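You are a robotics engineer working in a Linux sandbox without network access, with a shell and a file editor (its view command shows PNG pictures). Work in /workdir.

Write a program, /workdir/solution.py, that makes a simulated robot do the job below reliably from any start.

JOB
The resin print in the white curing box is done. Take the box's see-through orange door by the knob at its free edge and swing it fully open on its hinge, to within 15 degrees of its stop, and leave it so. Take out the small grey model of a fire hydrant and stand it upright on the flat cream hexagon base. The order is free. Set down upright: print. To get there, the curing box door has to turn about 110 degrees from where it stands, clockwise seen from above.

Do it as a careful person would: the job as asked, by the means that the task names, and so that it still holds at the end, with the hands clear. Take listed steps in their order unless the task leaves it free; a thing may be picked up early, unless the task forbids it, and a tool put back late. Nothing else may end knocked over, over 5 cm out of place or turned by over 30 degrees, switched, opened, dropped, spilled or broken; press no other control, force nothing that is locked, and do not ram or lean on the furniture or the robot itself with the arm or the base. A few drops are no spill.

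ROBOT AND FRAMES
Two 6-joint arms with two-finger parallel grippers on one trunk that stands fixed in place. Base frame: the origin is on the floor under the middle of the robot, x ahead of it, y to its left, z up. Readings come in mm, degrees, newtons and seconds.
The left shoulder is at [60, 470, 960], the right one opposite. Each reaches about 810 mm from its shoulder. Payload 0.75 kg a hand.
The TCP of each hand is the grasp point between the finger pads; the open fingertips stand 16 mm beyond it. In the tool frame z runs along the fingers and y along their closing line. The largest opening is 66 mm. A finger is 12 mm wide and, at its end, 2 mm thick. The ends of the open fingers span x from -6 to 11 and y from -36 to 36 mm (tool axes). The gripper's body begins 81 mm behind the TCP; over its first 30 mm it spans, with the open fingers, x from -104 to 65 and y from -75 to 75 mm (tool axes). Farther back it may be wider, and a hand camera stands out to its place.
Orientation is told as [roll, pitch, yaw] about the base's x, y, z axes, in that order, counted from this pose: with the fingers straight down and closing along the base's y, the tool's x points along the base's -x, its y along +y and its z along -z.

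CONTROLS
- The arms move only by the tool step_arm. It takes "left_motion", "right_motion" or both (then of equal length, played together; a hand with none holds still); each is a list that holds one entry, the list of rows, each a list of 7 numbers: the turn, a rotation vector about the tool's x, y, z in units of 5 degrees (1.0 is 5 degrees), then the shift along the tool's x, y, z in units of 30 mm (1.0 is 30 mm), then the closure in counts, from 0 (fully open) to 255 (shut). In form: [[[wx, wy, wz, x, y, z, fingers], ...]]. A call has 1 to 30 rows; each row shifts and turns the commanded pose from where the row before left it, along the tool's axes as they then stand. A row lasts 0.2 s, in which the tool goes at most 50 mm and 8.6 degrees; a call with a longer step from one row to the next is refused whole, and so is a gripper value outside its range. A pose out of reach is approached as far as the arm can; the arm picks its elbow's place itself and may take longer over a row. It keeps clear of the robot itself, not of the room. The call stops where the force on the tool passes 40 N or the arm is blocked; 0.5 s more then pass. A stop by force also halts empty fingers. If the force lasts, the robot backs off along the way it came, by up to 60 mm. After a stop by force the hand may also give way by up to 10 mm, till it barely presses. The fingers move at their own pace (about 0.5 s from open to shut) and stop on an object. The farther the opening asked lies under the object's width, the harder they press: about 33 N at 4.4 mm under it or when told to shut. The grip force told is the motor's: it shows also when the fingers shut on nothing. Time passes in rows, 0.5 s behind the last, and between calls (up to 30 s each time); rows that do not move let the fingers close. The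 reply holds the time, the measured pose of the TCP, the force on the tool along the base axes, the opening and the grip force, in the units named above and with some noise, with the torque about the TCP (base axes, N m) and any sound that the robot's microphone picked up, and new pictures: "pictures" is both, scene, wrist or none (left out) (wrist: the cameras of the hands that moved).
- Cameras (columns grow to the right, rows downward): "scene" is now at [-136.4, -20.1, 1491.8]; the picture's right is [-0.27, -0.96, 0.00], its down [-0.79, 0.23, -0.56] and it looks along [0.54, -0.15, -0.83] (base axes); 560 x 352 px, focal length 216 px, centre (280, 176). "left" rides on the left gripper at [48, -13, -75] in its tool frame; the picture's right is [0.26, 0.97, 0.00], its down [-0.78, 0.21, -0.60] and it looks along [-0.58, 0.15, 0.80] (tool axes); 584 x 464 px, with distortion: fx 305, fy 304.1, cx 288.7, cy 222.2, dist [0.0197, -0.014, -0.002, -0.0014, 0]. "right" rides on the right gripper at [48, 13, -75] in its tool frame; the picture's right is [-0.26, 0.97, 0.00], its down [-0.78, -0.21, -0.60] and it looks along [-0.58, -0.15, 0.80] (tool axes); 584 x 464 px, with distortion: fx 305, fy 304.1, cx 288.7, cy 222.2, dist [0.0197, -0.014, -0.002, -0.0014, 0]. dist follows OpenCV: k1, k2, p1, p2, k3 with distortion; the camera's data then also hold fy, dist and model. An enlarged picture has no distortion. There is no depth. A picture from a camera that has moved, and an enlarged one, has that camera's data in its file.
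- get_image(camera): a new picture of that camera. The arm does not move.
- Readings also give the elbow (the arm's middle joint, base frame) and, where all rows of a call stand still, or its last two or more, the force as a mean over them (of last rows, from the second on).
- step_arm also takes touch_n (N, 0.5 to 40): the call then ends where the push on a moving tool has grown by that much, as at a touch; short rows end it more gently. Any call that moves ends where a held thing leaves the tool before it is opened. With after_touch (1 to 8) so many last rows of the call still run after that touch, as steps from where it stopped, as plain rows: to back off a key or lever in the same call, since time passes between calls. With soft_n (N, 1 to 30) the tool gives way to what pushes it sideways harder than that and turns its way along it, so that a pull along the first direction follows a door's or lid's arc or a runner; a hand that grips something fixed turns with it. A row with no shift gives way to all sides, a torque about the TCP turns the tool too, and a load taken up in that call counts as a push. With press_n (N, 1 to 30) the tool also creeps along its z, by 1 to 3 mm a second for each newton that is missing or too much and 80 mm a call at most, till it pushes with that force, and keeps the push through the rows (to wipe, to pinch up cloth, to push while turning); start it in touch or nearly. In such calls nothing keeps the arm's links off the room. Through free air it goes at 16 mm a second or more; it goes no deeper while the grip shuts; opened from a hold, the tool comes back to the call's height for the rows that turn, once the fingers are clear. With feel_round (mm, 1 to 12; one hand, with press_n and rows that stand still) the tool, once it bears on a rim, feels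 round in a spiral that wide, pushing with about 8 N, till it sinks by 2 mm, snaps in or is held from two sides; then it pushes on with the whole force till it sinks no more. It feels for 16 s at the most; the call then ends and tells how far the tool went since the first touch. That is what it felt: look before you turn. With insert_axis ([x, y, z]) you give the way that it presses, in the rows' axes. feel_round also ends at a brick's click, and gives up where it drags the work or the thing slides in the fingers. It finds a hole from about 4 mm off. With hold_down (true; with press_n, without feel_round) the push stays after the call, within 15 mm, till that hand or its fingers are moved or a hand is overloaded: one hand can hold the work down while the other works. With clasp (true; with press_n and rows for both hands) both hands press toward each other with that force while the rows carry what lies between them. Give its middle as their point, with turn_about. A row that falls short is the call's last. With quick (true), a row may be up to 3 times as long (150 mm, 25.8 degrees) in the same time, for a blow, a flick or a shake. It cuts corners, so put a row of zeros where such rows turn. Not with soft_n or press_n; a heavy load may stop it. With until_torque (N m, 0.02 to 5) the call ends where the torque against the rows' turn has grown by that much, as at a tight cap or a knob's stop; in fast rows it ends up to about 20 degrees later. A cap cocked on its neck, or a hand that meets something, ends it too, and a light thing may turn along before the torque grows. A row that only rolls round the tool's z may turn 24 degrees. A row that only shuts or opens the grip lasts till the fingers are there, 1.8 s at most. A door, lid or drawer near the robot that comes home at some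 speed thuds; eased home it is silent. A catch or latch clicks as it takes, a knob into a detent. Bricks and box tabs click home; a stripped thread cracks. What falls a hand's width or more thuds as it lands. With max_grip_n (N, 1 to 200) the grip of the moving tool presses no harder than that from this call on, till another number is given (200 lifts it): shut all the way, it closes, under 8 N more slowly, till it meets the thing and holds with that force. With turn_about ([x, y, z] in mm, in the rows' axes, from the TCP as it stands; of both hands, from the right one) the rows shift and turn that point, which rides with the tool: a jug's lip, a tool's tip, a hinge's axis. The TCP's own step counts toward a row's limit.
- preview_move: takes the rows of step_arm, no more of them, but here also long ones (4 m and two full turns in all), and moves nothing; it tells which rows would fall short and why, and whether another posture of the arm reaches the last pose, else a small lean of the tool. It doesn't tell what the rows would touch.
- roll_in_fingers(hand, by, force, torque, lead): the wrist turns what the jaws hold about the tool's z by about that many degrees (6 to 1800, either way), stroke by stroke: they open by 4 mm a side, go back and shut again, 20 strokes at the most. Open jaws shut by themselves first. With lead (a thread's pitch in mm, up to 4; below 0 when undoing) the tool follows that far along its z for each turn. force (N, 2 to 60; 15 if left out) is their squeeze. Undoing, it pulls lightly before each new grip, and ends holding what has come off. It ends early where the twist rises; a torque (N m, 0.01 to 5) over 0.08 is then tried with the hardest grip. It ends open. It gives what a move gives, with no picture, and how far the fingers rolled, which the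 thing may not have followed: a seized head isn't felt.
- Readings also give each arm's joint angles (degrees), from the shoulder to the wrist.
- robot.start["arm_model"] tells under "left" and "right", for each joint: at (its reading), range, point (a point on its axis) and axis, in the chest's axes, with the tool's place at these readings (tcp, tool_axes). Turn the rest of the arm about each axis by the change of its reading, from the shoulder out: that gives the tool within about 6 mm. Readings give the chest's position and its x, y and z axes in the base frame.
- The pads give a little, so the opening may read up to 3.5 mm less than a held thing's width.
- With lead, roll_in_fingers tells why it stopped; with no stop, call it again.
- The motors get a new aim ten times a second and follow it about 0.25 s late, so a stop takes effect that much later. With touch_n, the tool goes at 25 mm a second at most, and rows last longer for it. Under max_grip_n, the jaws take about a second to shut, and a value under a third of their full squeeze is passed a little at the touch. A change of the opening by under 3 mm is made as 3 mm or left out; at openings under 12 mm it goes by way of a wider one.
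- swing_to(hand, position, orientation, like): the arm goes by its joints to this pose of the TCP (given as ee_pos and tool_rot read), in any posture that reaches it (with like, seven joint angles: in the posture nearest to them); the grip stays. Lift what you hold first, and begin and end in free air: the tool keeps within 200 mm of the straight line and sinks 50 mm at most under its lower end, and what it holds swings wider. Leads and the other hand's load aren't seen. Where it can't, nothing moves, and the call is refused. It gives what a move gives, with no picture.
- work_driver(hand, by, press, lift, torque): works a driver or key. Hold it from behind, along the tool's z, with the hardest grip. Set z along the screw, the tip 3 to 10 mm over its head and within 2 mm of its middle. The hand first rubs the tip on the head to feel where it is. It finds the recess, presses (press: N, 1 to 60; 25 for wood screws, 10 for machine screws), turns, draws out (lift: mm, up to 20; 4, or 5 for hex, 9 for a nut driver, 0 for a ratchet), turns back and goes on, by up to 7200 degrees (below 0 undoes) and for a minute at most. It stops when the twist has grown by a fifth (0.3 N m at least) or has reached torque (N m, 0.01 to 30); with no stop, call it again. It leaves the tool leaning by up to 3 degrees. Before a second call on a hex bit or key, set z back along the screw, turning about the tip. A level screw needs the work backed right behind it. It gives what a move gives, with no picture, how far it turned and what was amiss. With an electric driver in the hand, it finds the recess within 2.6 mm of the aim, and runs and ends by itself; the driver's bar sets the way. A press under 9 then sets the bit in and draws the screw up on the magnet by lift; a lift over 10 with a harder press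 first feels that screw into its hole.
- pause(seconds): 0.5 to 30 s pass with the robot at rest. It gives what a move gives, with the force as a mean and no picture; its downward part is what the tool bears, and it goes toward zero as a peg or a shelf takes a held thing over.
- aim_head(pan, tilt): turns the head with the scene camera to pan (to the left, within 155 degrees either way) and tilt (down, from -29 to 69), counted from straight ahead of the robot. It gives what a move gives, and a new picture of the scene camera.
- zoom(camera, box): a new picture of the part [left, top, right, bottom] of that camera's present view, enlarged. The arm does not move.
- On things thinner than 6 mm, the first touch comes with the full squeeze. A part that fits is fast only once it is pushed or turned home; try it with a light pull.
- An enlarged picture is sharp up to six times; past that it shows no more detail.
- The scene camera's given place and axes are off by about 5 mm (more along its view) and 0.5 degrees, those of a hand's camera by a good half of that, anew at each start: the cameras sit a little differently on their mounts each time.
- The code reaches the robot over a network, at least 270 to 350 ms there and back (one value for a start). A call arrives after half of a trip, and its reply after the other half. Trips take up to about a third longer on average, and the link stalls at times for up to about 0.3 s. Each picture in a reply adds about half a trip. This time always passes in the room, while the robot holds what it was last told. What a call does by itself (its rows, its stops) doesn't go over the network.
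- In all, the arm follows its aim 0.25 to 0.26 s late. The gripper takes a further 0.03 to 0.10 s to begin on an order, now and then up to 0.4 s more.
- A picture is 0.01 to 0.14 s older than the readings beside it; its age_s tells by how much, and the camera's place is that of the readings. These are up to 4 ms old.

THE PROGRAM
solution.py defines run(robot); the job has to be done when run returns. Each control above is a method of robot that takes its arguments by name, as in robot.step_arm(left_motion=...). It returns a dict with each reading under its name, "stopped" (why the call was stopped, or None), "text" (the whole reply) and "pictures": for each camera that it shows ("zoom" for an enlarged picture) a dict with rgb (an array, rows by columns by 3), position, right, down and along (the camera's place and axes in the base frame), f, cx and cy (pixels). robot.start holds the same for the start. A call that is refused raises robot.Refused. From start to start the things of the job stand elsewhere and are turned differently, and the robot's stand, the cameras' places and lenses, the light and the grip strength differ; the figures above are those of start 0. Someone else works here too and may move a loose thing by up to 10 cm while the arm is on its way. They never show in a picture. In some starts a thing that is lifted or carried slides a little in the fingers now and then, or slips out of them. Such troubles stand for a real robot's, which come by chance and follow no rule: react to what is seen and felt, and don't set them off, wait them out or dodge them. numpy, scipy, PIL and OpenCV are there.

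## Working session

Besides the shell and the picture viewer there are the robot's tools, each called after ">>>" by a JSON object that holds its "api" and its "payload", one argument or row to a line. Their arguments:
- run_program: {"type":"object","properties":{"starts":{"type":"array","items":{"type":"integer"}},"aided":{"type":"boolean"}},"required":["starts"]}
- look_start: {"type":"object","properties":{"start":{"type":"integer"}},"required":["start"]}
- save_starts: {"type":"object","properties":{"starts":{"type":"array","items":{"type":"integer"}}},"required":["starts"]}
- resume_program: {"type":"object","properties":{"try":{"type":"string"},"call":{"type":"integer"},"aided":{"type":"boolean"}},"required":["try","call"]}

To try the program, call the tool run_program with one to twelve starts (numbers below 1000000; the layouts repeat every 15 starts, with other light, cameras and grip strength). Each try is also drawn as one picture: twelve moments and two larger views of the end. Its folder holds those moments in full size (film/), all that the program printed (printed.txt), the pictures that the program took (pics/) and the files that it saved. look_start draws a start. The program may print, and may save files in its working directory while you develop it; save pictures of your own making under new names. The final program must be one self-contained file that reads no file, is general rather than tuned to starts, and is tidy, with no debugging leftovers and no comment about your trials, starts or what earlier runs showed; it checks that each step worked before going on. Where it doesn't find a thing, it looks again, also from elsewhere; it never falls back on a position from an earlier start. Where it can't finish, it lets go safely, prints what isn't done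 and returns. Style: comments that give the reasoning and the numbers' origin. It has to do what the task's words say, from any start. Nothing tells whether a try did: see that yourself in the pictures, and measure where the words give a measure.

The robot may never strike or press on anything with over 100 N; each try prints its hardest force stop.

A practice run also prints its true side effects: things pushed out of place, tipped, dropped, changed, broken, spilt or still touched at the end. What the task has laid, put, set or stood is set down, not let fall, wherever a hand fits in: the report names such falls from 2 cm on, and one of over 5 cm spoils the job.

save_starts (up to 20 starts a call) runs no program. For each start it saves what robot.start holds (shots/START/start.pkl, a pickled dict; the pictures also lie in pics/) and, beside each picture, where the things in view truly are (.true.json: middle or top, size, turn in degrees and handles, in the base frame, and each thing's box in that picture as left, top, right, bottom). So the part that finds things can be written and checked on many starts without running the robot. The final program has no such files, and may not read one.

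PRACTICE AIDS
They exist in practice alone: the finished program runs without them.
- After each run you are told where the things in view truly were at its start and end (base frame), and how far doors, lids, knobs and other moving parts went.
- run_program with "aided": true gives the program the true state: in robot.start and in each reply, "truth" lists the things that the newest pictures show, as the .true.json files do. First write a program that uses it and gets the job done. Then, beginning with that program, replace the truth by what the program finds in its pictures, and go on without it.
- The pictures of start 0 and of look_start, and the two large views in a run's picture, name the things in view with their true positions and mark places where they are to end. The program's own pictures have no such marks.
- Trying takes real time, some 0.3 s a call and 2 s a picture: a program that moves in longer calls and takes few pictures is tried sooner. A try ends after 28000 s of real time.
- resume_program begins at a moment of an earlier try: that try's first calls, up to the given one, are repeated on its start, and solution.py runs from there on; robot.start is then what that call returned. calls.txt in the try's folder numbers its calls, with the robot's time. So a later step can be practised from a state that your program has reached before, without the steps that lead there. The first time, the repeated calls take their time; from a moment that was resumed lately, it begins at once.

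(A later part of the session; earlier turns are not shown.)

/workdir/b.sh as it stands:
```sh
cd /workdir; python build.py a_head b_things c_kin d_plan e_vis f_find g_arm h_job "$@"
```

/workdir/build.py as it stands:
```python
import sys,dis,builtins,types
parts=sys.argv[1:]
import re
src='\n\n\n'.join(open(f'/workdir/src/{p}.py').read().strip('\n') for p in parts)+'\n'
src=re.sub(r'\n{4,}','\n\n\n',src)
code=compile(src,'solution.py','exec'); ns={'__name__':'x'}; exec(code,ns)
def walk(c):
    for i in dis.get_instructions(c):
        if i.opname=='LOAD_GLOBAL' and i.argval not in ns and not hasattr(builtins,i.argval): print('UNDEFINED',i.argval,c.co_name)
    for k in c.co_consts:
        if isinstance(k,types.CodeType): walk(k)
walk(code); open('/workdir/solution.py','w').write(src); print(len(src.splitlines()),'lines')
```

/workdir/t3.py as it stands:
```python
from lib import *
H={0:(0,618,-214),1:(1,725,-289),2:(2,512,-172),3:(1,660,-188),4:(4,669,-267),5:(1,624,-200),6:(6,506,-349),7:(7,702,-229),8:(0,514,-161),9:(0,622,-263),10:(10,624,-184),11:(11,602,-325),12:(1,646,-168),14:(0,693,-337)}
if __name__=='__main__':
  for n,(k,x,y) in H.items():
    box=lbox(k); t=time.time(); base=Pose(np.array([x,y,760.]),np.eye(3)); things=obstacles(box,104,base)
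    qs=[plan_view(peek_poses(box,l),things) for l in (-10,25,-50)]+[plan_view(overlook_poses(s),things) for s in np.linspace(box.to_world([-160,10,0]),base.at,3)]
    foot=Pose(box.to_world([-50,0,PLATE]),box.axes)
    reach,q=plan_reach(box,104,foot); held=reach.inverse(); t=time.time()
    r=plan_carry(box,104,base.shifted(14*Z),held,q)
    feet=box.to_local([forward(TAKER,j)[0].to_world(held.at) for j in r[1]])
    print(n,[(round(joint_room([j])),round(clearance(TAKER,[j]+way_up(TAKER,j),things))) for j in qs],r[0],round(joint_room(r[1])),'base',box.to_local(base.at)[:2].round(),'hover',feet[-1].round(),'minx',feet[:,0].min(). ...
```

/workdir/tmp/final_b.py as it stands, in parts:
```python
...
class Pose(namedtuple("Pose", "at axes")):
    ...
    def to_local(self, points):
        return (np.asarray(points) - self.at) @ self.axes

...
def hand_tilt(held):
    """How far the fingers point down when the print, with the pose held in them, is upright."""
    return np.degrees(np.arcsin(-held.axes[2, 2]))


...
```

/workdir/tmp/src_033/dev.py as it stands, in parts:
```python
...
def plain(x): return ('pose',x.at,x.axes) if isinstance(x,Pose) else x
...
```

>>> {"api": "run_program", "payload": {
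  "starts": [42,44,45,46,47,48,49,50,51,52,53,133]
}}

```text
start 42: the program ran to its end; ended at 1232 s after 428 calls; force stops 0; side effects: none; picture: runs/033_start42/film.png
truly, at the start (base frame, mm): curing box door middle [509.0, -63.0, 906.0], turned to 0.0 degrees (shut 0.0, open 110.0); bare hexagon base middle [646.0, -168.0, 767.0], turned 105.0 degrees; curing box middle [580.0, 14.0, 877.0], turned 45.0 degrees; start key middle [551.0, -99.0, 793.0], slid to -0.0 (shut 0.0, open 2.0)
truly, at the end (base frame, mm): curing box door middle [344.0, -39.0, 906.0], turned to 108.4 degrees (shut 0.0, open 110.0); hydrant print middle [496.0, -117.0, 788.0], turned 39.0 degrees; bare hexagon base middle [646.0, -168.0, 767.0], turned 105.0 degrees
truly, parts that move: curing box door turns from 0 (shut) to 110 (open) degrees: 0 at the start, 0 to 108.4 on the way, 108.4 at the end; start key slides from 0 (shut) to 2 (open) mm: -0 at the start, -0 to -0 on the way, -0 at the end; shaker switch turns from -9 (shut) to 9 (open) degrees: -9 at the start, -9 to -9 on the way, -9 at the end; shaker cup slides from 0 (shut) to 4 (open) mm: -0 at the start, -0 to -0 on the way, -0 at the end; turntable switch turns from -9 (shut) to 9 (open) degrees: -9 at the start, -9 to -9 on the way, -9 at the end; curing plate turns from 0 (shut) to 360 (open) degrees: 0 at the start, -0.4 to 0 on the way, -0.2 at the end; turntable platter turns from 0 (shut) to 360 (open) degrees: -0 at the start, -0 to -0 on the way, -0 at the end
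The print is not where it stood; backing out to look again.
Trouble: the hand does not reach the base.
Trouble: the hand does not reach the base.
Trouble: the hand does not reach the base.
Trouble: the hand does not reach the base.
Trouble: the hand does not reach the base.
Trouble: the hand does not reach the base.
Trouble: the hand does not reach the base.
Trouble: the hand does not reach the base.
Trouble: the hand does not reach the base.
The door is open.
Not done: the print has not been seen standing on the base.

start 44: the program ran to its end; ended at 180 s after 85 calls; force stops 0; side effects: none; picture: runs/033_start44/film.png
truly, at the start (base frame, mm): curing box door middle [473.0, -27.0, 906.0], turned to 0.0 degrees (shut 0.0, open 110.0); bare hexagon base middle [693.0, -337.0, 767.0], turned -106.0 degrees
truly, at the end (base frame, mm): curing box door middle [314.0, -9.0, 906.0], turned to 106.9 degrees (shut 0.0, open 110.0); hydrant print middle [693.0, -334.0, 802.0], turned 11.0 degrees; bare hexagon base middle [693.0, -337.0, 767.0], turned -106.0 degrees
truly, parts that move: curing box door turns from 0 (shut) to 110 (open) degrees: 0 at the start, 0 to 107.3 on the way, 106.9 at the end; start key slides from 0 (shut) to 2 (open) mm: -0 at the start, -0 to -0 on the way, -0 at the end; shaker switch turns from -9 (shut) to 9 (open) degrees: -9 at the start, -9 to -9 on the way, -9 at the end; shaker cup slides from 0 (shut) to 4 (open) mm: -0 at the start, -0 to -0 on the way, -0 at the end; turntable switch turns from -9 (shut) to 9 (open) degrees: -9 at the start, -9 to -9 on the way, -9 at the end; curing plate turns from 0 (shut) to 360 (open) degrees: -2.6 at the start, -2.7 to -1.3 on the way, -1.3 at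 the end
The door is open.
The print stands on the base.

start 45: the program ran to its end; ended at 183 s after 86 calls; force stops 0; side effects: none; picture: runs/033_start45/film.png
truly, at the start (base frame, mm): curing box door middle [473.0, -27.0, 906.0], turned to 0.0 degrees (shut 0.0, open 110.0); bare hexagon base middle [618.0, -214.0, 767.0], turned -30.0 degrees; curing box middle [544.0, 49.0, 877.0], turned 45.0 degrees
truly, at the end (base frame, mm): curing box door middle [317.0, -15.0, 906.0], turned to 106.1 degrees (shut 0.0, open 110.0); hydrant print middle [620.0, -213.0, 802.0], turned 17.0 degrees; bare hexagon base middle [618.0, -214.0, 767.0], turned -30.0 degrees
truly, parts that move: curing box door turns from 0 (shut) to 110 (open) degrees: 0 at the start, 0 to 106.1 on the way, 106.1 at the end; start key slides from 0 (shut) to 2 (open) mm: -0 at the start, -0 to -0 on the way, -0 at the end; shaker switch turns from -9 (shut) to 9 (open) degrees: -9 at the start, -9 to -9 on the way, -9 at the end; shaker cup slides from 0 (shut) to 4 (open) mm: -0 at the start, -0 to -0 on the way, -0 at the end; turntable switch turns from -9 (shut) to 9 (open) degrees: -9 at the start, -9 to -9 on the way, -9 at the end; curing plate turns from 0 (shut) to 360 (open) degrees: -2.9 at the start, -3.3 to -2.8 on the way, -3.3 at the end
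The door is open.
The print stands on the base.

start 46: the program ran to its end; ended at 177 s after 80 calls; force stops 0; side effects: none; picture: runs/033_start46/film.png
truly, at the start (base frame, mm): curing box door middle [509.0, -63.0, 906.0], turned to 0.0 degrees (shut 0.0, open 110.0); bare hexagon base middle [725.0, -289.0, 767.0], turned -119.0 degrees; curing box middle [580.0, 14.0, 877.0], turned 45.0 degrees
truly, at the end (base frame, mm): curing box door middle [346.0, -40.0, 906.0], turned to 105.6 degrees (shut 0.0, open 110.0); hydrant print middle [726.0, -287.0, 802.0], turned 43.0 degrees; bare hexagon base middle [725.0, -289.0, 767.0], turned -119.0 degrees
truly, parts that move: curing box door turns from 0 (shut) to 110 (open) degrees: 0 at the start, 0 to 105.6 on the way, 105.6 at the end; start key slides from 0 (shut) to 2 (open) mm: -0 at the start, -0 to -0 on the way, -0 at the end; shaker switch turns from -9 (shut) to 9 (open) degrees: -9 at the start, -9 to -9 on the way, -9 at the end; shaker cup slides from 0 (shut) to 4 (open) mm: -0 at the start, -0 to -0 on the way, -0 at the end; turntable switch turns from -9 (shut) to 9 (open) degrees: -9 at the start, -9 to -9 on the way, -9 at the end; curing plate turns from 0 (shut) to 360 (open) degrees: -0 at the start, -0 to 2.8 on the way, 2.8 at the end
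The door is open.
The print stands on the base.

start 47: the program ran to its end; ended at 171 s after 80 calls; force stops 0; side effects: none; picture: runs/033_start47/film.png
truly, at the start (base frame, mm): curing box door middle [465.0, -4.0, 906.0], turned to 0.0 degrees (shut 0.0, open 110.0); bare hexagon base middle [512.0, -172.0, 767.0], turned -169.0 degrees; curing box middle [570.0, 0.0, 877.0], turned 0.0 degrees
truly, at the end (base frame, mm): curing box door middle [366.0, 127.0, 906.0], turned to 107.1 degrees (shut 0.0, open 110.0); hydrant print middle [511.0, -168.0, 802.0], turned 22.0 degrees; bare hexagon base middle [512.0, -172.0, 767.0], turned -169.0 degrees
truly, parts that move: curing box door turns from 0 (shut) to 110 (open) degrees: 0 at the start, 0 to 107.1 on the way, 107.1 at the end; start key slides from 0 (shut) to 2 (open) mm: -0 at the start, -0 to -0 on the way, -0 at the end; shaker switch turns from -9 (shut) to 9 (open) degrees: -9 at the start, -9 to -9 on the way, -9 at the end; shaker cup slides from 0 (shut) to 4 (open) mm: -0 at the start, -0 to -0 on the way, -0 at the end; turntable switch turns from -9 (shut) to 9 (open) degrees: -9 at the start, -9 to -9 on the way, -9 at the end; curing plate turns from 0 (shut) to 360 (open) degrees: -0.3 at the start, -0.3 to 0.2 on the way, 0.2 at the end
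The door is open.
The print stands on the base.

start 48: the program ran to its end; ended at 435 s after 165 calls; force stops 0; side effects: none; picture: runs/033_start48/film.png
truly, at the start (base frame, mm): curing box door middle [509.0, -63.0, 906.0], turned to 0.0 degrees (shut 0.0, open 110.0); bare hexagon base middle [660.0, -188.0, 767.0], turned -44.0 degrees; curing box middle [580.0, 14.0, 877.0], turned 45.0 degrees; start key middle [551.0, -99.0, 793.0], slid to -0.0 (shut 0.0, open 2.0)
truly, at the end (base frame, mm): curing box door middle [342.0, -32.0, 906.0], turned to 110.0 degrees (shut 0.0, open 110.0); hydrant print middle [663.0, -186.0, 802.0], turned 0.0 degrees; bare hexagon base middle [660.0, -188.0, 767.0], turned -44.0 degrees
truly, parts that move: curing box door turns from 0 (shut) to 110 (open) degrees: 0 at the start, 0 to 110 on the way, 110 at the end; start key slides from 0 (shut) to 2 (open) mm: -0 at the start, -0 to -0 on the way, -0 at the end; shaker switch turns from -9 (shut) to 9 (open) degrees: -9 at the start, -9 to -9 on the way, -9 at the end; shaker cup slides from 0 (shut) to 4 (open) mm: -0 at the start, -0 to -0 on the way, -0 at the end; turntable switch turns from -9 (shut) to 9 (open) degrees: -9 at the start, -9 to -9 on the way, -9 at the end; curing plate turns from 0 (shut) to 360 (open) degrees: 0 at the start, 0 to 2.7 on the way, 2.7 at the end
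Trouble: the hand does not reach the base.
Trouble: the hand does not reach the base.
The door is open.
The print stands on the base.

start 49: the program ran to its end; ended at 208 s after 100 calls; force stops 0; side effects: none; picture: runs/033_start49/film.png
truly, at the start (base frame, mm): curing box door middle [438.0, 8.0, 906.0], turned to 0.0 degrees (shut 0.0, open 110.0); bare hexagon base middle [669.0, -267.0, 767.0], turned -21.0 degrees; curing box middle [509.0, 84.0, 877.0], turned 45.0 degrees; start key middle [481.0, -29.0, 793.0], slid to -0.0 (shut 0.0, open 2.0)
truly, at the end (base frame, mm): curing box door middle [276.0, 27.0, 906.0], turned to 102.7 degrees (shut 0.0, open 110.0); hydrant print middle [668.0, -271.0, 802.0], turned -2.0 degrees; bare hexagon base middle [669.0, -267.0, 767.0], turned -21.0 degrees
truly, parts that move: curing box door turns from 0 (shut) to 110 (open) degrees: 0 at the start, 0 to 102.7 on the way, 102.7 at the end; start key slides from 0 (shut) to 2 (open) mm: -0 at the start, -0 to -0 on the way, -0 at the end; shaker switch turns from -9 (shut) to 9 (open) degrees: -9 at the start, -9 to -9 on the way, -9 at the end; shaker cup slides from 0 (shut) to 4 (open) mm: -0 at the start, -0 to -0 on the way, -0 at the end; turntable switch turns from -9 (shut) to 9 (open) degrees: -9 at the start, -9 to -9 on the way, -9 at the end; curing plate turns from 0 (shut) to 360 (open) degrees: 0.3 at the start, 0.3 to 1.9 on the way, 1.9 at the end
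The print is not where it stood; backing out to look again.
The door is open.
The print stands on the base.

start 50: the program ran to its end; ended at 181 s after 80 calls; force stops 0; side effects: none; picture: runs/033_start50/film.png
truly, at the start (base frame, mm): curing box door middle [509.0, -63.0, 906.0], turned to 0.0 degrees (shut 0.0, open 110.0); bare hexagon base middle [624.0, -200.0, 767.0], turned 117.0 degrees; curing box middle [580.0, 14.0, 877.0], turned 45.0 degrees
truly, at the end (base frame, mm): curing box door middle [344.0, -35.0, 906.0], turned to 106.6 degrees (shut 0.0, open 110.0); hydrant print middle [630.0, -200.0, 802.0], turned 90.0 degrees; bare hexagon base middle [624.0, -200.0, 767.0], turned 117.0 degrees
truly, parts that move: curing box door turns from 0 (shut) to 110 (open) degrees: 0 at the start, 0 to 106.6 on the way, 106.6 at the end; start key slides from 0 (shut) to 2 (open) mm: -0 at the start, -0 to -0 on the way, -0 at the end; shaker switch turns from -9 (shut) to 9 (open) degrees: -9 at the start, -9 to -9 on the way, -9 at the end; shaker cup slides from 0 (shut) to 4 (open) mm: -0 at the start, -0 to -0 on the way, -0 at the end; turntable switch turns from -9 (shut) to 9 (open) degrees: -9 at the start, -9 to -9 on the way, -9 at the end; curing plate turns from 0 (shut) to 360 (open) degrees: 0.1 at the start, 0.1 to 1.2 on the way, 0.4 at the end
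The door is open.
The print stands on the base.

start 51: the program ran to its end; ended at 197 s after 89 calls; force stops 0; side effects: none; picture: runs/033_start51/film.png
truly, at the start (base frame, mm): curing box door middle [465.0, -104.0, 906.0], turned to 0.0 degrees (shut 0.0, open 110.0); bare hexagon base middle [506.0, -349.0, 767.0], turned 138.0 degrees; curing box middle [570.0, -100.0, 877.0], turned 0.0 degrees; start key middle [470.0, -160.0, 793.0], slid to -0.0 (shut 0.0, open 2.0); rough round base middle [660.0, -295.0, 764.0], turned 0.0 degrees; unpainted plaque middle [665.0, -370.0, 762.0], turned -84.0 degrees
truly, at the end (base frame, mm): curing box door middle [367.0, 27.0, 906.0], turned to 104.1 degrees (shut 0.0, open 110.0); hydrant print middle [508.0, -344.0, 802.0], turned 8.0 degrees; bare hexagon base middle [506.0, -349.0, 767.0], turned 138.0 degrees
truly, parts that move: curing box door turns from 0 (shut) to 110 (open) degrees: 0 at the start, 0 to 104.1 on the way, 104.1 at the end; start key slides from 0 (shut) to 2 (open) mm: -0 at the start, -0 to -0 on the way, -0 at the end; shaker switch turns from -9 (shut) to 9 (open) degrees: -9 at the start, -9 to -9 on the way, -9 at the end; shaker cup slides from 0 (shut) to 4 (open) mm: -0 at the start, -0 to -0 on the way, -0 at the end; turntable switch turns from -9 (shut) to 9 (open) degrees: -9 at the start, -9 to -9 on the way, -9 at the end; curing plate turns from 0 (shut) to 360 (open) degrees: 0.2 at the start, 0.2 to 0.3 on the way, 0.3 at the end; turntable platter turns from 0 (shut) to 360 (open) degrees: -0 at the start, -0 to -0 on the way, -0 at the end
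The print is not where it stood; backing out to look again.
The door is open.
The print stands on the base.

start 52: the program ran to its end; ended at 182 s after 87 calls; force stops 0; side effects: none; picture: runs/033_start52/film.png
truly, at the start (base frame, mm): curing box door middle [544.0, -27.0, 906.0], turned to 0.0 degrees (shut 0.0, open 110.0); bare hexagon base middle [702.0, -228.0, 767.0], turned -72.0 degrees; curing box middle [615.0, 49.0, 877.0], turned 45.0 degrees
truly, at the end (base frame, mm): curing box door middle [388.0, -14.0, 906.0], turned to 102.4 degrees (shut 0.0, open 110.0); hydrant print middle [704.0, -229.0, 802.0], turned 24.0 degrees; bare hexagon base middle [702.0, -228.0, 767.0], turned -72.0 degrees
truly, parts that move: curing box door turns from 0 (shut) to 110 (open) degrees: 0 at the start, 0 to 102.4 on the way, 102.4 at the end; start key slides from 0 (shut) to 2 (open) mm: -0 at the start, -0 to -0 on the way, -0 at the end; shaker switch turns from -9 (shut) to 9 (open) degrees: -9 at the start, -9 to -9 on the way, -9 at the end; shaker cup slides from 0 (shut) to 4 (open) mm: -0 at the start, -0 to -0 on the way, -0 at the end; turntable switch turns from -9 (shut) to 9 (open) degrees: -9 at the start, -9 to -9 on the way, -9 at the end; curing plate turns from 0 (shut) to 360 (open) degrees: -1.3 at the start, -1.3 to -0.3 on the way, -0.6 at the end
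The door is open.
The print stands on the base.

start 53: the program ran to its end; ended at 219 s after 94 calls; force stops 0; side effects: none; picture: runs/033_start53/film.png
truly, at the start (base frame, mm): curing box door middle [473.0, -27.0, 906.0], turned to 0.0 degrees (shut 0.0, open 110.0); bare hexagon base middle [514.0, -161.0, 767.0], turned 22.0 degrees; curing box middle [544.0, 49.0, 877.0], turned 45.0 degrees; start key middle [516.0, -64.0, 793.0], slid to -0.0 (shut 0.0, open 2.0)
truly, at the end (base frame, mm): curing box door middle [308.0, 1.0, 906.0], turned to 108.9 degrees (shut 0.0, open 110.0); hydrant print middle [514.0, -161.0, 802.0], turned 96.0 degrees; bare hexagon base middle [514.0, -161.0, 767.0], turned 22.0 degrees
truly, parts that move: curing box door turns from 0 (shut) to 110 (open) degrees: 0 at the start, 0 to 109 on the way, 108.9 at the end; start key slides from 0 (shut) to 2 (open) mm: -0 at the start, -0 to -0 on the way, -0 at the end; shaker switch turns from -9 (shut) to 9 (open) degrees: -9 at the start, -9 to -9 on the way, -9 at the end; shaker cup slides from 0 (shut) to 4 (open) mm: -0 at the start, -0 to -0 on the way, -0 at the end; turntable switch turns from -9 (shut) to 9 (open) degrees: -9 at the start, -9 to -9 on the way, -9 at the end; curing plate turns from 0 (shut) to 360 (open) degrees: 0 at the start, -0.2 to 0.9 on the way, 0.9 at the end; turntable platter turns from 0 (shut) to 360 (open) degrees: -0 at the start, -0 to -0 on the way, -0 at the end
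The print is not where it stood; backing out to look again.
The door is open.
The print stands on the base.

start 133: the program ran to its end; ended at 196 s after 95 calls; force stops 0; side effects: none; picture: runs/033_start133/film.png
truly, at the start (base frame, mm): curing box door middle [304.0, 316.0, 906.0], turned to 0.0 degrees (shut 0.0, open 110.0); bare hexagon base middle [628.0, 337.0, 767.0], turned 20.0 degrees; curing box middle [301.0, 420.0, 877.0], turned 90.0 degrees; rough round base middle [495.0, 510.0, 764.0], turned 90.0 degrees; unpainted plaque middle [570.0, 515.0, 762.0], turned 6.0 degrees
truly, at the end (base frame, mm): curing box door middle [193.0, 188.0, 906.0], turned to 103.1 degrees (shut 0.0, open 110.0); hydrant print middle [627.0, 337.0, 802.0], turned 39.0 degrees; bare hexagon base middle [628.0, 337.0, 767.0], turned 20.0 degrees; curing box middle [287.0, 407.0, 877.0], turned 98.0 degrees; curing plate middle [287.0, 408.0, 821.0], turned to -1.0 degrees (shut 0.0, open 360.0); turntable switch middle [505.0, 688.0, 777.0], turned to -9.0 degrees (shut -9.0, open 9.0); turntable platter middle [505.0, 780.0, 801.0], turned to -0.0 degrees (shut 0.0, open 360.0); rough round base middle [495.0, 510.0, 764.0], turned 90.0 degrees; shaker cup middle [685.0, 580.0, 841.0], slid to -0.0 (shut 0.0, open 4.0)
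truly, parts that move: curing box door turns from 0 (shut) to 110 (open) degrees: 0 at the start, 0 to 103.1 on the way, 103.1 at the end; turntable switch turns from -9 (shut) to 9 (open) degrees: -9 at the start, -9 to -9 on the way, -9 at the end; start key slides from 0 (shut) to 2 (open) mm: -0 at the start, -0 to -0 on the way, -0 at the end; shaker switch turns from -9 (shut) to 9 (open) degrees: -9 at the start, -9 to -9 on the way, -9 at the end; shaker cup slides from 0 (shut) to 4 (open) mm: -0 at the start, -0 to -0 on the way, -0 at the end; turntable platter turns from 0 (shut) to 360 (open) degrees: -0 at the start, -0 to -0 on the way, -0 at the end; curing plate turns from 0 (shut) to 360 (open) degrees: -1.8 at the start, -1.8 to -1 on the way, -1 at the end
The door is open.
The print stands on the base.
```

View /workdir/runs/033_start42/film.png

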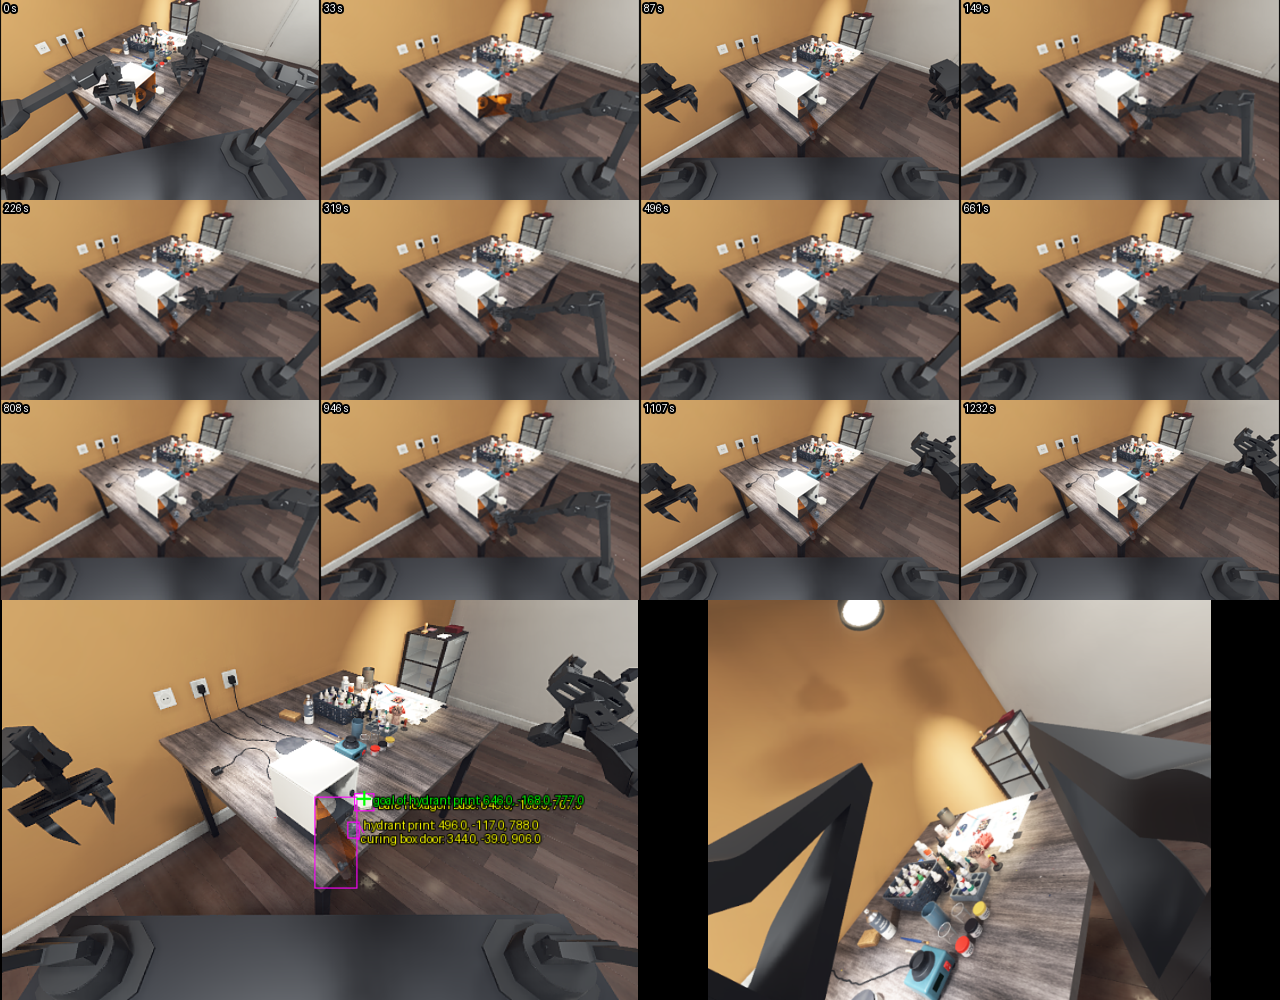

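```bash
cd /workdir && cat > src/x7.py <<'E'
CARRIES=[]
_pc=plan_carry
def plan_carry(side,box,angle,top,held,q):
    r=_pc(side,box,angle,top,held,q)
    CARRIES.append((side,plain(box),angle,plain(top),plain(held),q,bool(r)))
    pickle.dump(CARRIES,open('carries.pkl','wb'))
    P('  carry: top in box',box.to_local(top.at),'hand_tilt',round(hand_tilt(held),1),'held',held.at,'q',np.round(q))
    return r
E
sh b.sh dev x7; cat t18.py; cat ed.py
```

```text
1665 lines
from t3 import *
TAKER='right'
from multiprocessing import Pool
import pickle
def exits(k):
    rng=np.random.default_rng(k); n=list(H)[k%14]; lay,x,y=H[n]; box=lbox(lay)
    ch=Pose(box.at+rng.normal(0,6,3),turn_by(rng.normal(0,3,3))@box.axes)
    spot=[-50,0] if k<70 else [rng.uniform(-10,25),rng.uniform(-38,25)]
    foot=Pose(ch.to_world([*spot,PLATE]),ch.axes); r=plan_reach(TAKER,ch,105,foot)
    if r is None: return None
    grip,q=r; ch2=Pose(ch.at+rng.normal(0,4,3),turn_by(rng.normal(0,2,3))@ch.axes)
    out=way_out(ch2,Pose(ch2.to_world([*spot,PLATE]),ch2.axes).times(grip))[-1]
    return n,ch2,grip.inverse(),joint_path(TAKER,[out],q)[0],Pose(np.array([x,y,774.])+ch2.at-box.at,np.eye(3))
def carry(a):
    n,ch,held,q,top=a; t=time.process_time(); r=plan_carry(TAKER,ch,105,top,held,q)
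    if r is None: return n,None,np.round(q)
    feet=ch.to_local([forward(TAKER,j)[0].to_world(held.at) for j in r[1]]); z=np.array([forward(TAKER,j)[0].to_world(held.at)[2] for j in r[1]])-top.at[2]
    return n,*r[0],round(joint_room(r[1])),round(feet[:,0].min()),round(z.min()),round(np.median(z)),round(time.process_time()-t,1)
if __name__=='__main__':
    if not os.path.exists('tmp/exits.pkl'):
        E=Pool(2).map(exits,range(126)); pickle.dump([None if e is None else [tuple(x) if isinstance(x,Pose) else x for x in e] for e in E],open('tmp/exits.pkl','wb'))
    E=pickle.load(open('tmp/exits.pkl','rb')); print('no reach',[k for k,e in enumerate(E) if e is None])
    E=[[Pose(*x) if isinstance(x,tuple) else x for x in e] for e in E if e]
    R=Pool(2).map(carry,E)
    for r in R:
        if r[1] is None: print(r)
    A=np.array([r for r in R if r[1] is not None],float); print([(int(a[0]),int(a[2])) for a in A if a[2]>41]); print(len(A),len(R)); print(np.percentile(A,[0,5,25,50,95,100],axis=0))
def sub(f,a,b,n=1):
    f='/workdir/src/'+f+'.py'; s=open(f).read(); assert s.count(a)>=1,(f,a); open(f,'w').write(s.replace(a,b,n))
def between(f,a,b,new):
    f='/workdir/src/'+f+'.py'; s=open(f).read(); i=s.index(a); j=s.index(b,i) if b else len(s); open(f,'w').write(s[:i]+new+s[j:])
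```

>>> {"api": "run_program", "payload": {
  "starts": [42,48],
  "aided": true
}}

```text
start 42: the program ran to its end; ended at 165 s after 79 calls; force stops 0; side effects: none; picture: runs/034_start42/film.png
truly, at the start (base frame, mm): curing box door middle [509.0, -63.0, 906.0], turned to 0.0 degrees (shut 0.0, open 110.0); bare hexagon base middle [646.0, -168.0, 767.0], turned 105.0 degrees; curing box middle [580.0, 14.0, 877.0], turned 45.0 degrees; start key middle [551.0, -99.0, 793.0], slid to -0.0 (shut 0.0, open 2.0)
truly, at the end (base frame, mm): curing box door middle [344.0, -39.0, 906.0], turned to 107.7 degrees (shut 0.0, open 110.0); hydrant print middle [644.0, -169.0, 802.0], turned 51.0 degrees; bare hexagon base middle [646.0, -168.0, 767.0], turned 105.0 degrees
truly, parts that move: curing box door turns from 0 (shut) to 110 (open) degrees: 0 at the start, 0 to 107.7 on the way, 107.7 at the end; start key slides from 0 (shut) to 2 (open) mm: -0 at the start, -0 to -0 on the way, -0 at the end; shaker switch turns from -9 (shut) to 9 (open) degrees: -9 at the start, -9 to -9 on the way, -9 at the end; shaker cup slides from 0 (shut) to 4 (open) mm: -0 at the start, -0 to -0 on the way, -0 at the end; turntable switch turns from -9 (shut) to 9 (open) degrees: -9 at the start, -9 to -9 on the way, -9 at the end; curing plate turns from 0 (shut) to 360 (open) degrees: 0 at the start, -0.6 to 0.1 on the way, -0.6 at the end
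The door is open.
The print stands on the base.

start 48: the program ran to its end; ended at 1220 s after 408 calls; force stops 0; side effects: none; picture: runs/034_start48/film.png
truly, at the start (base frame, mm): curing box door middle [509.0, -63.0, 906.0], turned to 0.0 degrees (shut 0.0, open 110.0); bare hexagon base middle [660.0, -188.0, 767.0], turned -44.0 degrees; curing box middle [580.0, 14.0, 877.0], turned 45.0 degrees; start key middle [551.0, -99.0, 793.0], slid to -0.0 (shut 0.0, open 2.0)
truly, at the end (base frame, mm): curing box door middle [345.0, -39.0, 906.0], turned to 106.4 degrees (shut 0.0, open 110.0); hydrant print middle [495.0, -118.0, 788.0], turned 23.0 degrees; bare hexagon base middle [660.0, -188.0, 767.0], turned -44.0 degrees
truly, parts that move: curing box door turns from 0 (shut) to 110 (open) degrees: 0 at the start, 0 to 106.4 on the way, 106.4 at the end; start key slides from 0 (shut) to 2 (open) mm: -0 at the start, -0 to -0 on the way, -0 at the end; shaker switch turns from -9 (shut) to 9 (open) degrees: -9 at the start, -9 to -9 on the way, -9 at the end; shaker cup slides from 0 (shut) to 4 (open) mm: -0 at the start, -0 to -0 on the way, -0 at the end; turntable switch turns from -9 (shut) to 9 (open) degrees: -9 at the start, -9 to -9 on the way, -9 at the end; curing plate turns from 0 (shut) to 360 (open) degrees: 0.1 at the start, 0.1 to 1.5 on the way, 1.3 at the end
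Trouble: the hand does not reach the base.
Trouble: the hand does not reach the base.
Trouble: the hand does not reach the base.
Trouble: the hand does not reach the base.
Trouble: the hand does not reach the base.
Trouble: the hand does not reach the base.
Trouble: the hand does not reach the base.
Trouble: the hand does not reach the base.
Trouble: the hand does not reach the base.
The door is open.
Not done: the print has not been seen standing on the base.
```

```bash
cd /workdir; grep -hE "carry|find_base|PRINT|plan_pick" runs/034_start42/dev.txt | cut -c1-200; echo; grep -hE "carry|find_base|PRINT|plan_pick|TRUE" runs/034_start48/dev.txt | cut -c1-200 | head -60; cat t3.py | head -60
```

```text
[10] find_base [0.85, 0.85, 0.83] [ 646.4 -166.4  751.3] moved [ 76.4 -86.4  -2.7] up [0. 0.]
[11] find_base [0.61, 0.61, 0.61] [ 643.5 -165.1  754.5] moved [-2.9  1.3  3.2] up [0. 0.]
plan_carry (np.float64(58.51983495704145), 41.0) 0.4
  carry: top in box [ -75.3 -177.1   11.2] hand_tilt 30.4 held [-20.7   2.5  22. ] q [ 41.  29. 113. 161.  21.  13.]
[22] find_base [0.56, 0.56, 0.56] [ 645.2 -175.7  762. ] moved [ 1.4 -1.4  7.2] up [ 0.2 -0.1]
[24] find_base_under [0.25, 0.16, 0.12] [ 645.5 -173.   763. ] moved [0.3 2.7 1. ] [-0.2 -0.  -0.3]
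[26] find_base [0.67, 0.67, 0.64] [ 647.4 -166.7  749.8] moved [ 77.4 -86.7  -4.3] up [0. 0.]
[27] find_base [0.45, 0.37, 0.36] [ 644.1 -165.3  753.9] moved [-3.3  1.4  4.1] up [0. 0.]
PRINT The door is open.
PRINT The print stands on the base.

   TRUE curing box [580.0, 14.0, 877.0] [  0.   0. 117.] tilt 0 yaw 45.0
   TRUE hydrant prin [542.0, -20.0, 851.0] [-50.2   2.1  91. ] tilt 0 yaw 45.0
[10] find_base [0.83, 0.81, 0.81] [ 666.5 -177.   752.7] moved [ 96.5 -97.   -1.5] up [0. 0.]
[11] find_base [0.74, 0.74, 0.74] [ 662.1 -176.2  756.4] moved [-4.4  0.9  3.7] up [0. 0.]
   TRUE hydrant prin [548.0, -27.0, 852.0] [-50.9  -7.1  92. ] tilt 1 yaw 51.0
   TRUE hydrant prin [548.0, -27.0, 852.0] [-50.9  -7.1  92. ] tilt 0 yaw 51.0
   TRUE hydrant prin [550.0, -27.0, 857.0] [-49.5  -8.5  97. ] tilt 1 yaw 51.0
   TRUE hydrant prin [485.0, -99.0, 863.0] [-146.4  -13.4  103. ] tilt 1 yaw 51.0
plan_carry None 0.7
  carry: top in box [ -85.8 -198.5   19.4] hand_tilt 46.4 held [-17.9   3.9  22.6] q [  44.   27.  103.  -50.    9. -122.]
PRINT Trouble: the hand does not reach the base.
   TRUE hydrant prin [485.0, -108.0, 825.0] [-152.7  -19.8   65. ] tilt 1 yaw 27.0
   TRUE hydrant prin [486.0, -109.0, 802.0] [-152.7  -21.2   42. ] tilt 1 yaw 27.0
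   TRUE hydrant prin [487.0, -109.0, 789.0] [-152.   -21.9   29. ] tilt 1 yaw 27.0
   TRUE hydrant prin [489.0, -108.0, 788.0] [-149.9  -22.6   28. ] tilt 0 yaw 27.0
[22] find_base [0.81, 0.81, 0.8] [ 666.7 -177.2  752.6] moved [ 96.7 -97.2  -1.7] up [0. 0.]
[23] find_base [0.75, 0.75, 0.74] [ 662.2 -176.2  756.3] moved [-4.4  1.   3.7] up [0. 0.]
plan_pick [ 486.6 -118.4  792.7] head 24 tilt 45 camtop True foot towards 35 stands True q [ 48.  20. 118. -92.  17. -70.] 0.1
   TRUE hydrant prin [491.0, -111.0, 789.0] [-150.6  -26.2   29. ] tilt 0 yaw 27.0
   TRUE hydrant prin [491.0, -111.0, 789.0] [-150.6  -26.2   29. ] tilt 1 yaw 27.0
   TRUE hydrant prin [489.0, -112.0, 821.0] [-152.7  -25.5   61. ] tilt 1 yaw 26.0
plan_carry None 1.3
  carry: top in box [ -81.3 -199.4   14.2] hand_tilt 43.9 held [-19.8   3.8  25.7] q [ 46.  31. 105. -86.  15. -78.]
PRINT Trouble: the hand does not reach the base.
   TRUE hydrant prin [492.0, -118.0, 822.0] [-154.9  -31.8   62. ] tilt 1 yaw 27.0
   TRUE hydrant prin [492.0, -119.0, 794.0] [-155.6  -32.5   34. ] tilt 1 yaw 27.0
   TRUE hydrant prin [494.0, -117.0, 789.0] [-152.7  -32.5   29. ] tilt 1 yaw 26.0
   TRUE hydrant prin [495.0, -117.0, 788.0] [-152.   -33.2   28. ] tilt 0 yaw 26.0
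[37] find_base [0.83, 0.81, 0.81] [ 666.6 -177.1  752.7] moved [ 96.6 -97.1  -1.6] up [0. 0.]
[38] find_base [0.75, 0.74, 0.74] [ 662.1 -176.2  756.4] moved [-4.5  0.9  3.8] up [0. 0.]
plan_pick [ 491.5 -128.4  795.1] head 23 tilt 45 camtop True foot towards -60 stands True q [ 47.  19. 119. -92.  17. -71.] 0.1
   TRUE hydrant prin [497.0, -121.0, 789.0] [-153.4  -37.5   29. ] tilt 1 yaw 26.0
   TRUE hydrant prin [497.0, -121.0, 825.0] [-153.4  -37.5   65. ] tilt 1 yaw 25.0
plan_carry None 1.1
  carry: top in box [ -81.5 -199.3   14.6] hand_tilt 43.9 held [-19.    4.2  25.3] q [ 45.  31. 105. -86.  15. -77.]
PRINT Trouble: the hand does not reach the base.
   TRUE hydrant prin [493.0, -117.0, 825.0] [-153.4  -31.8   65. ] tilt 1 yaw 26.0
   TRUE hydrant prin [491.0, -118.0, 795.0] [-155.6  -31.1   35. ] tilt 1 yaw 27.0
   TRUE hydrant prin [493.0, -116.0, 789.0] [-152.7  -31.1   29. ] tilt 2 yaw 27.0
   TRUE hydrant prin [495.0, -116.0, 788.0] [-151.3  -32.5   28. ] tilt 0 yaw 25.0
[52] find_base [0.83, 0.81, 0.8] [ 666.7 -177.2  752.6] moved [ 96.7 -97.2  -1.7] up [0. 0.]
[53] find_base [0.75, 0.75, 0.75] [ 662.2 -176.2  756.4] moved [-4.5  1.   3.8] up [0. 0.]
plan_pick [ 491.3 -128.3  795.4] head 23 tilt 45 camtop True foot towards -48 stands True q [ 47.  19. 119. -92.  17. -71.] 0.1
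   TRUE hydrant prin [497.0, -120.0, 789.0] [-152.7  -36.8   29. ] tilt 1 yaw 26.0
   TRUE hydrant prin [496.0, -119.0, 825.0] [-152.7  -35.4   65. ] tilt 1 yaw 26.0
plan_carry None 0.8
  carry: top in box [ -81.5 -199.4   14.8] hand_tilt 44.0 held [-19.5   3.4  25.6] q [ 45.  31. 105. -86.  15. -80.]
PRINT Trouble: the hand does not reach the base.
   TRUE hydrant prin [494.0, -116.0, 825.0] [-152.   -31.8   65. ] tilt 2 yaw 27.0
   TRUE hydrant prin [492.0, -117.0, 796.0] [-154.1  -31.1   36. ] tilt 1 yaw 27.0
   TRUE hydrant prin [494.0, -117.0, 789.0] [-152.7  -32.5   29. ] tilt 2 yaw 26.0
   TRUE hydrant prin [494.0, -118.0, 788.0] [-153.4  -33.2   28. ] tilt 0 yaw 26.0
[67] find_base [0.83, 0.81, 0.8] [ 666.7 -177.2  752.6] moved [ 96.7 -97.2  -1.6] up [0. 0.]
[68] find_base [0.75, 0.74, 0.74] [ 662.1 -176.2  756.4] moved [-4.5  1.   3.8] up [0. 0.]
plan_pick [ 490.7 -129.5  795.4] head 23 tilt 45 camtop True foot towards -56 stands True q [ 47.  19. 119. -92.  17. -71.] 0.1
   TRUE hydrant prin [497.0, -122.0, 789.0] [-154.1  -38.2   29. ] tilt 1 yaw 26.0
   TRUE hydrant prin [496.0, -122.0, 821.0] [-154.9  -37.5   61. ] tilt 1 yaw 25.0
plan_carry None 0.8
  carry: top in box [ -81.6 -199.3   14.6] hand_tilt 44.0 held [-17.7   3.9  25.5] q [ 45.  31. 105. -84.  15. -81.]
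PRINT Trouble: the hand does not reach the base.
from lib import *
H={0:(0,618,-214),1:(1,725,-289),2:(2,512,-172),3:(1,660,-188),4:(4,669,-267),5:(1,624,-200),6:(6,506,-349),7:(7,702,-229),8:(0,514,-161),9:(0,622,-263),10:(10,624,-184),11:(11,602,-325),12:(1,646,-168),14:(0,693,-337)}
if __name__=='__main__':
  for n,(k,x,y) in H.items():
    box=lbox(k); t=time.time(); base=Pose(np.array([x,y,760.]),np.eye(3)); things=obstacles(box,104,base)
    qs=[plan_view(peek_poses(box,l),things) for l in (-10,25,-50)]+[plan_view(overlook_poses(s),things) for s in np.linspace(box.to_world([-160,10,0]),base.at,3)]
    foot=Pose(box.to_world([-50,0,PLATE]),box.axes)
    reach,q=plan_reach(box,104,foot); held=reach.inverse(); t=time.time()
    r=plan_carry(box,104,base.shifted(14*Z),held,q)
    feet=box.to_local([forward(TAKER,j)[0].to_world(held.at) for j in r[1]])
    print(n,[(round(joint_room([j])),round(clearance(TAKER,[j]+way_up(TAKER,j),things))) for j in qs],r[0],round(joint_room(r[1])),'base',box.to_local(base.at)[:2].round(),'hover',feet[-1].round(),'minx',feet[:,0].min().round(),round(time.time()-t,1))
```

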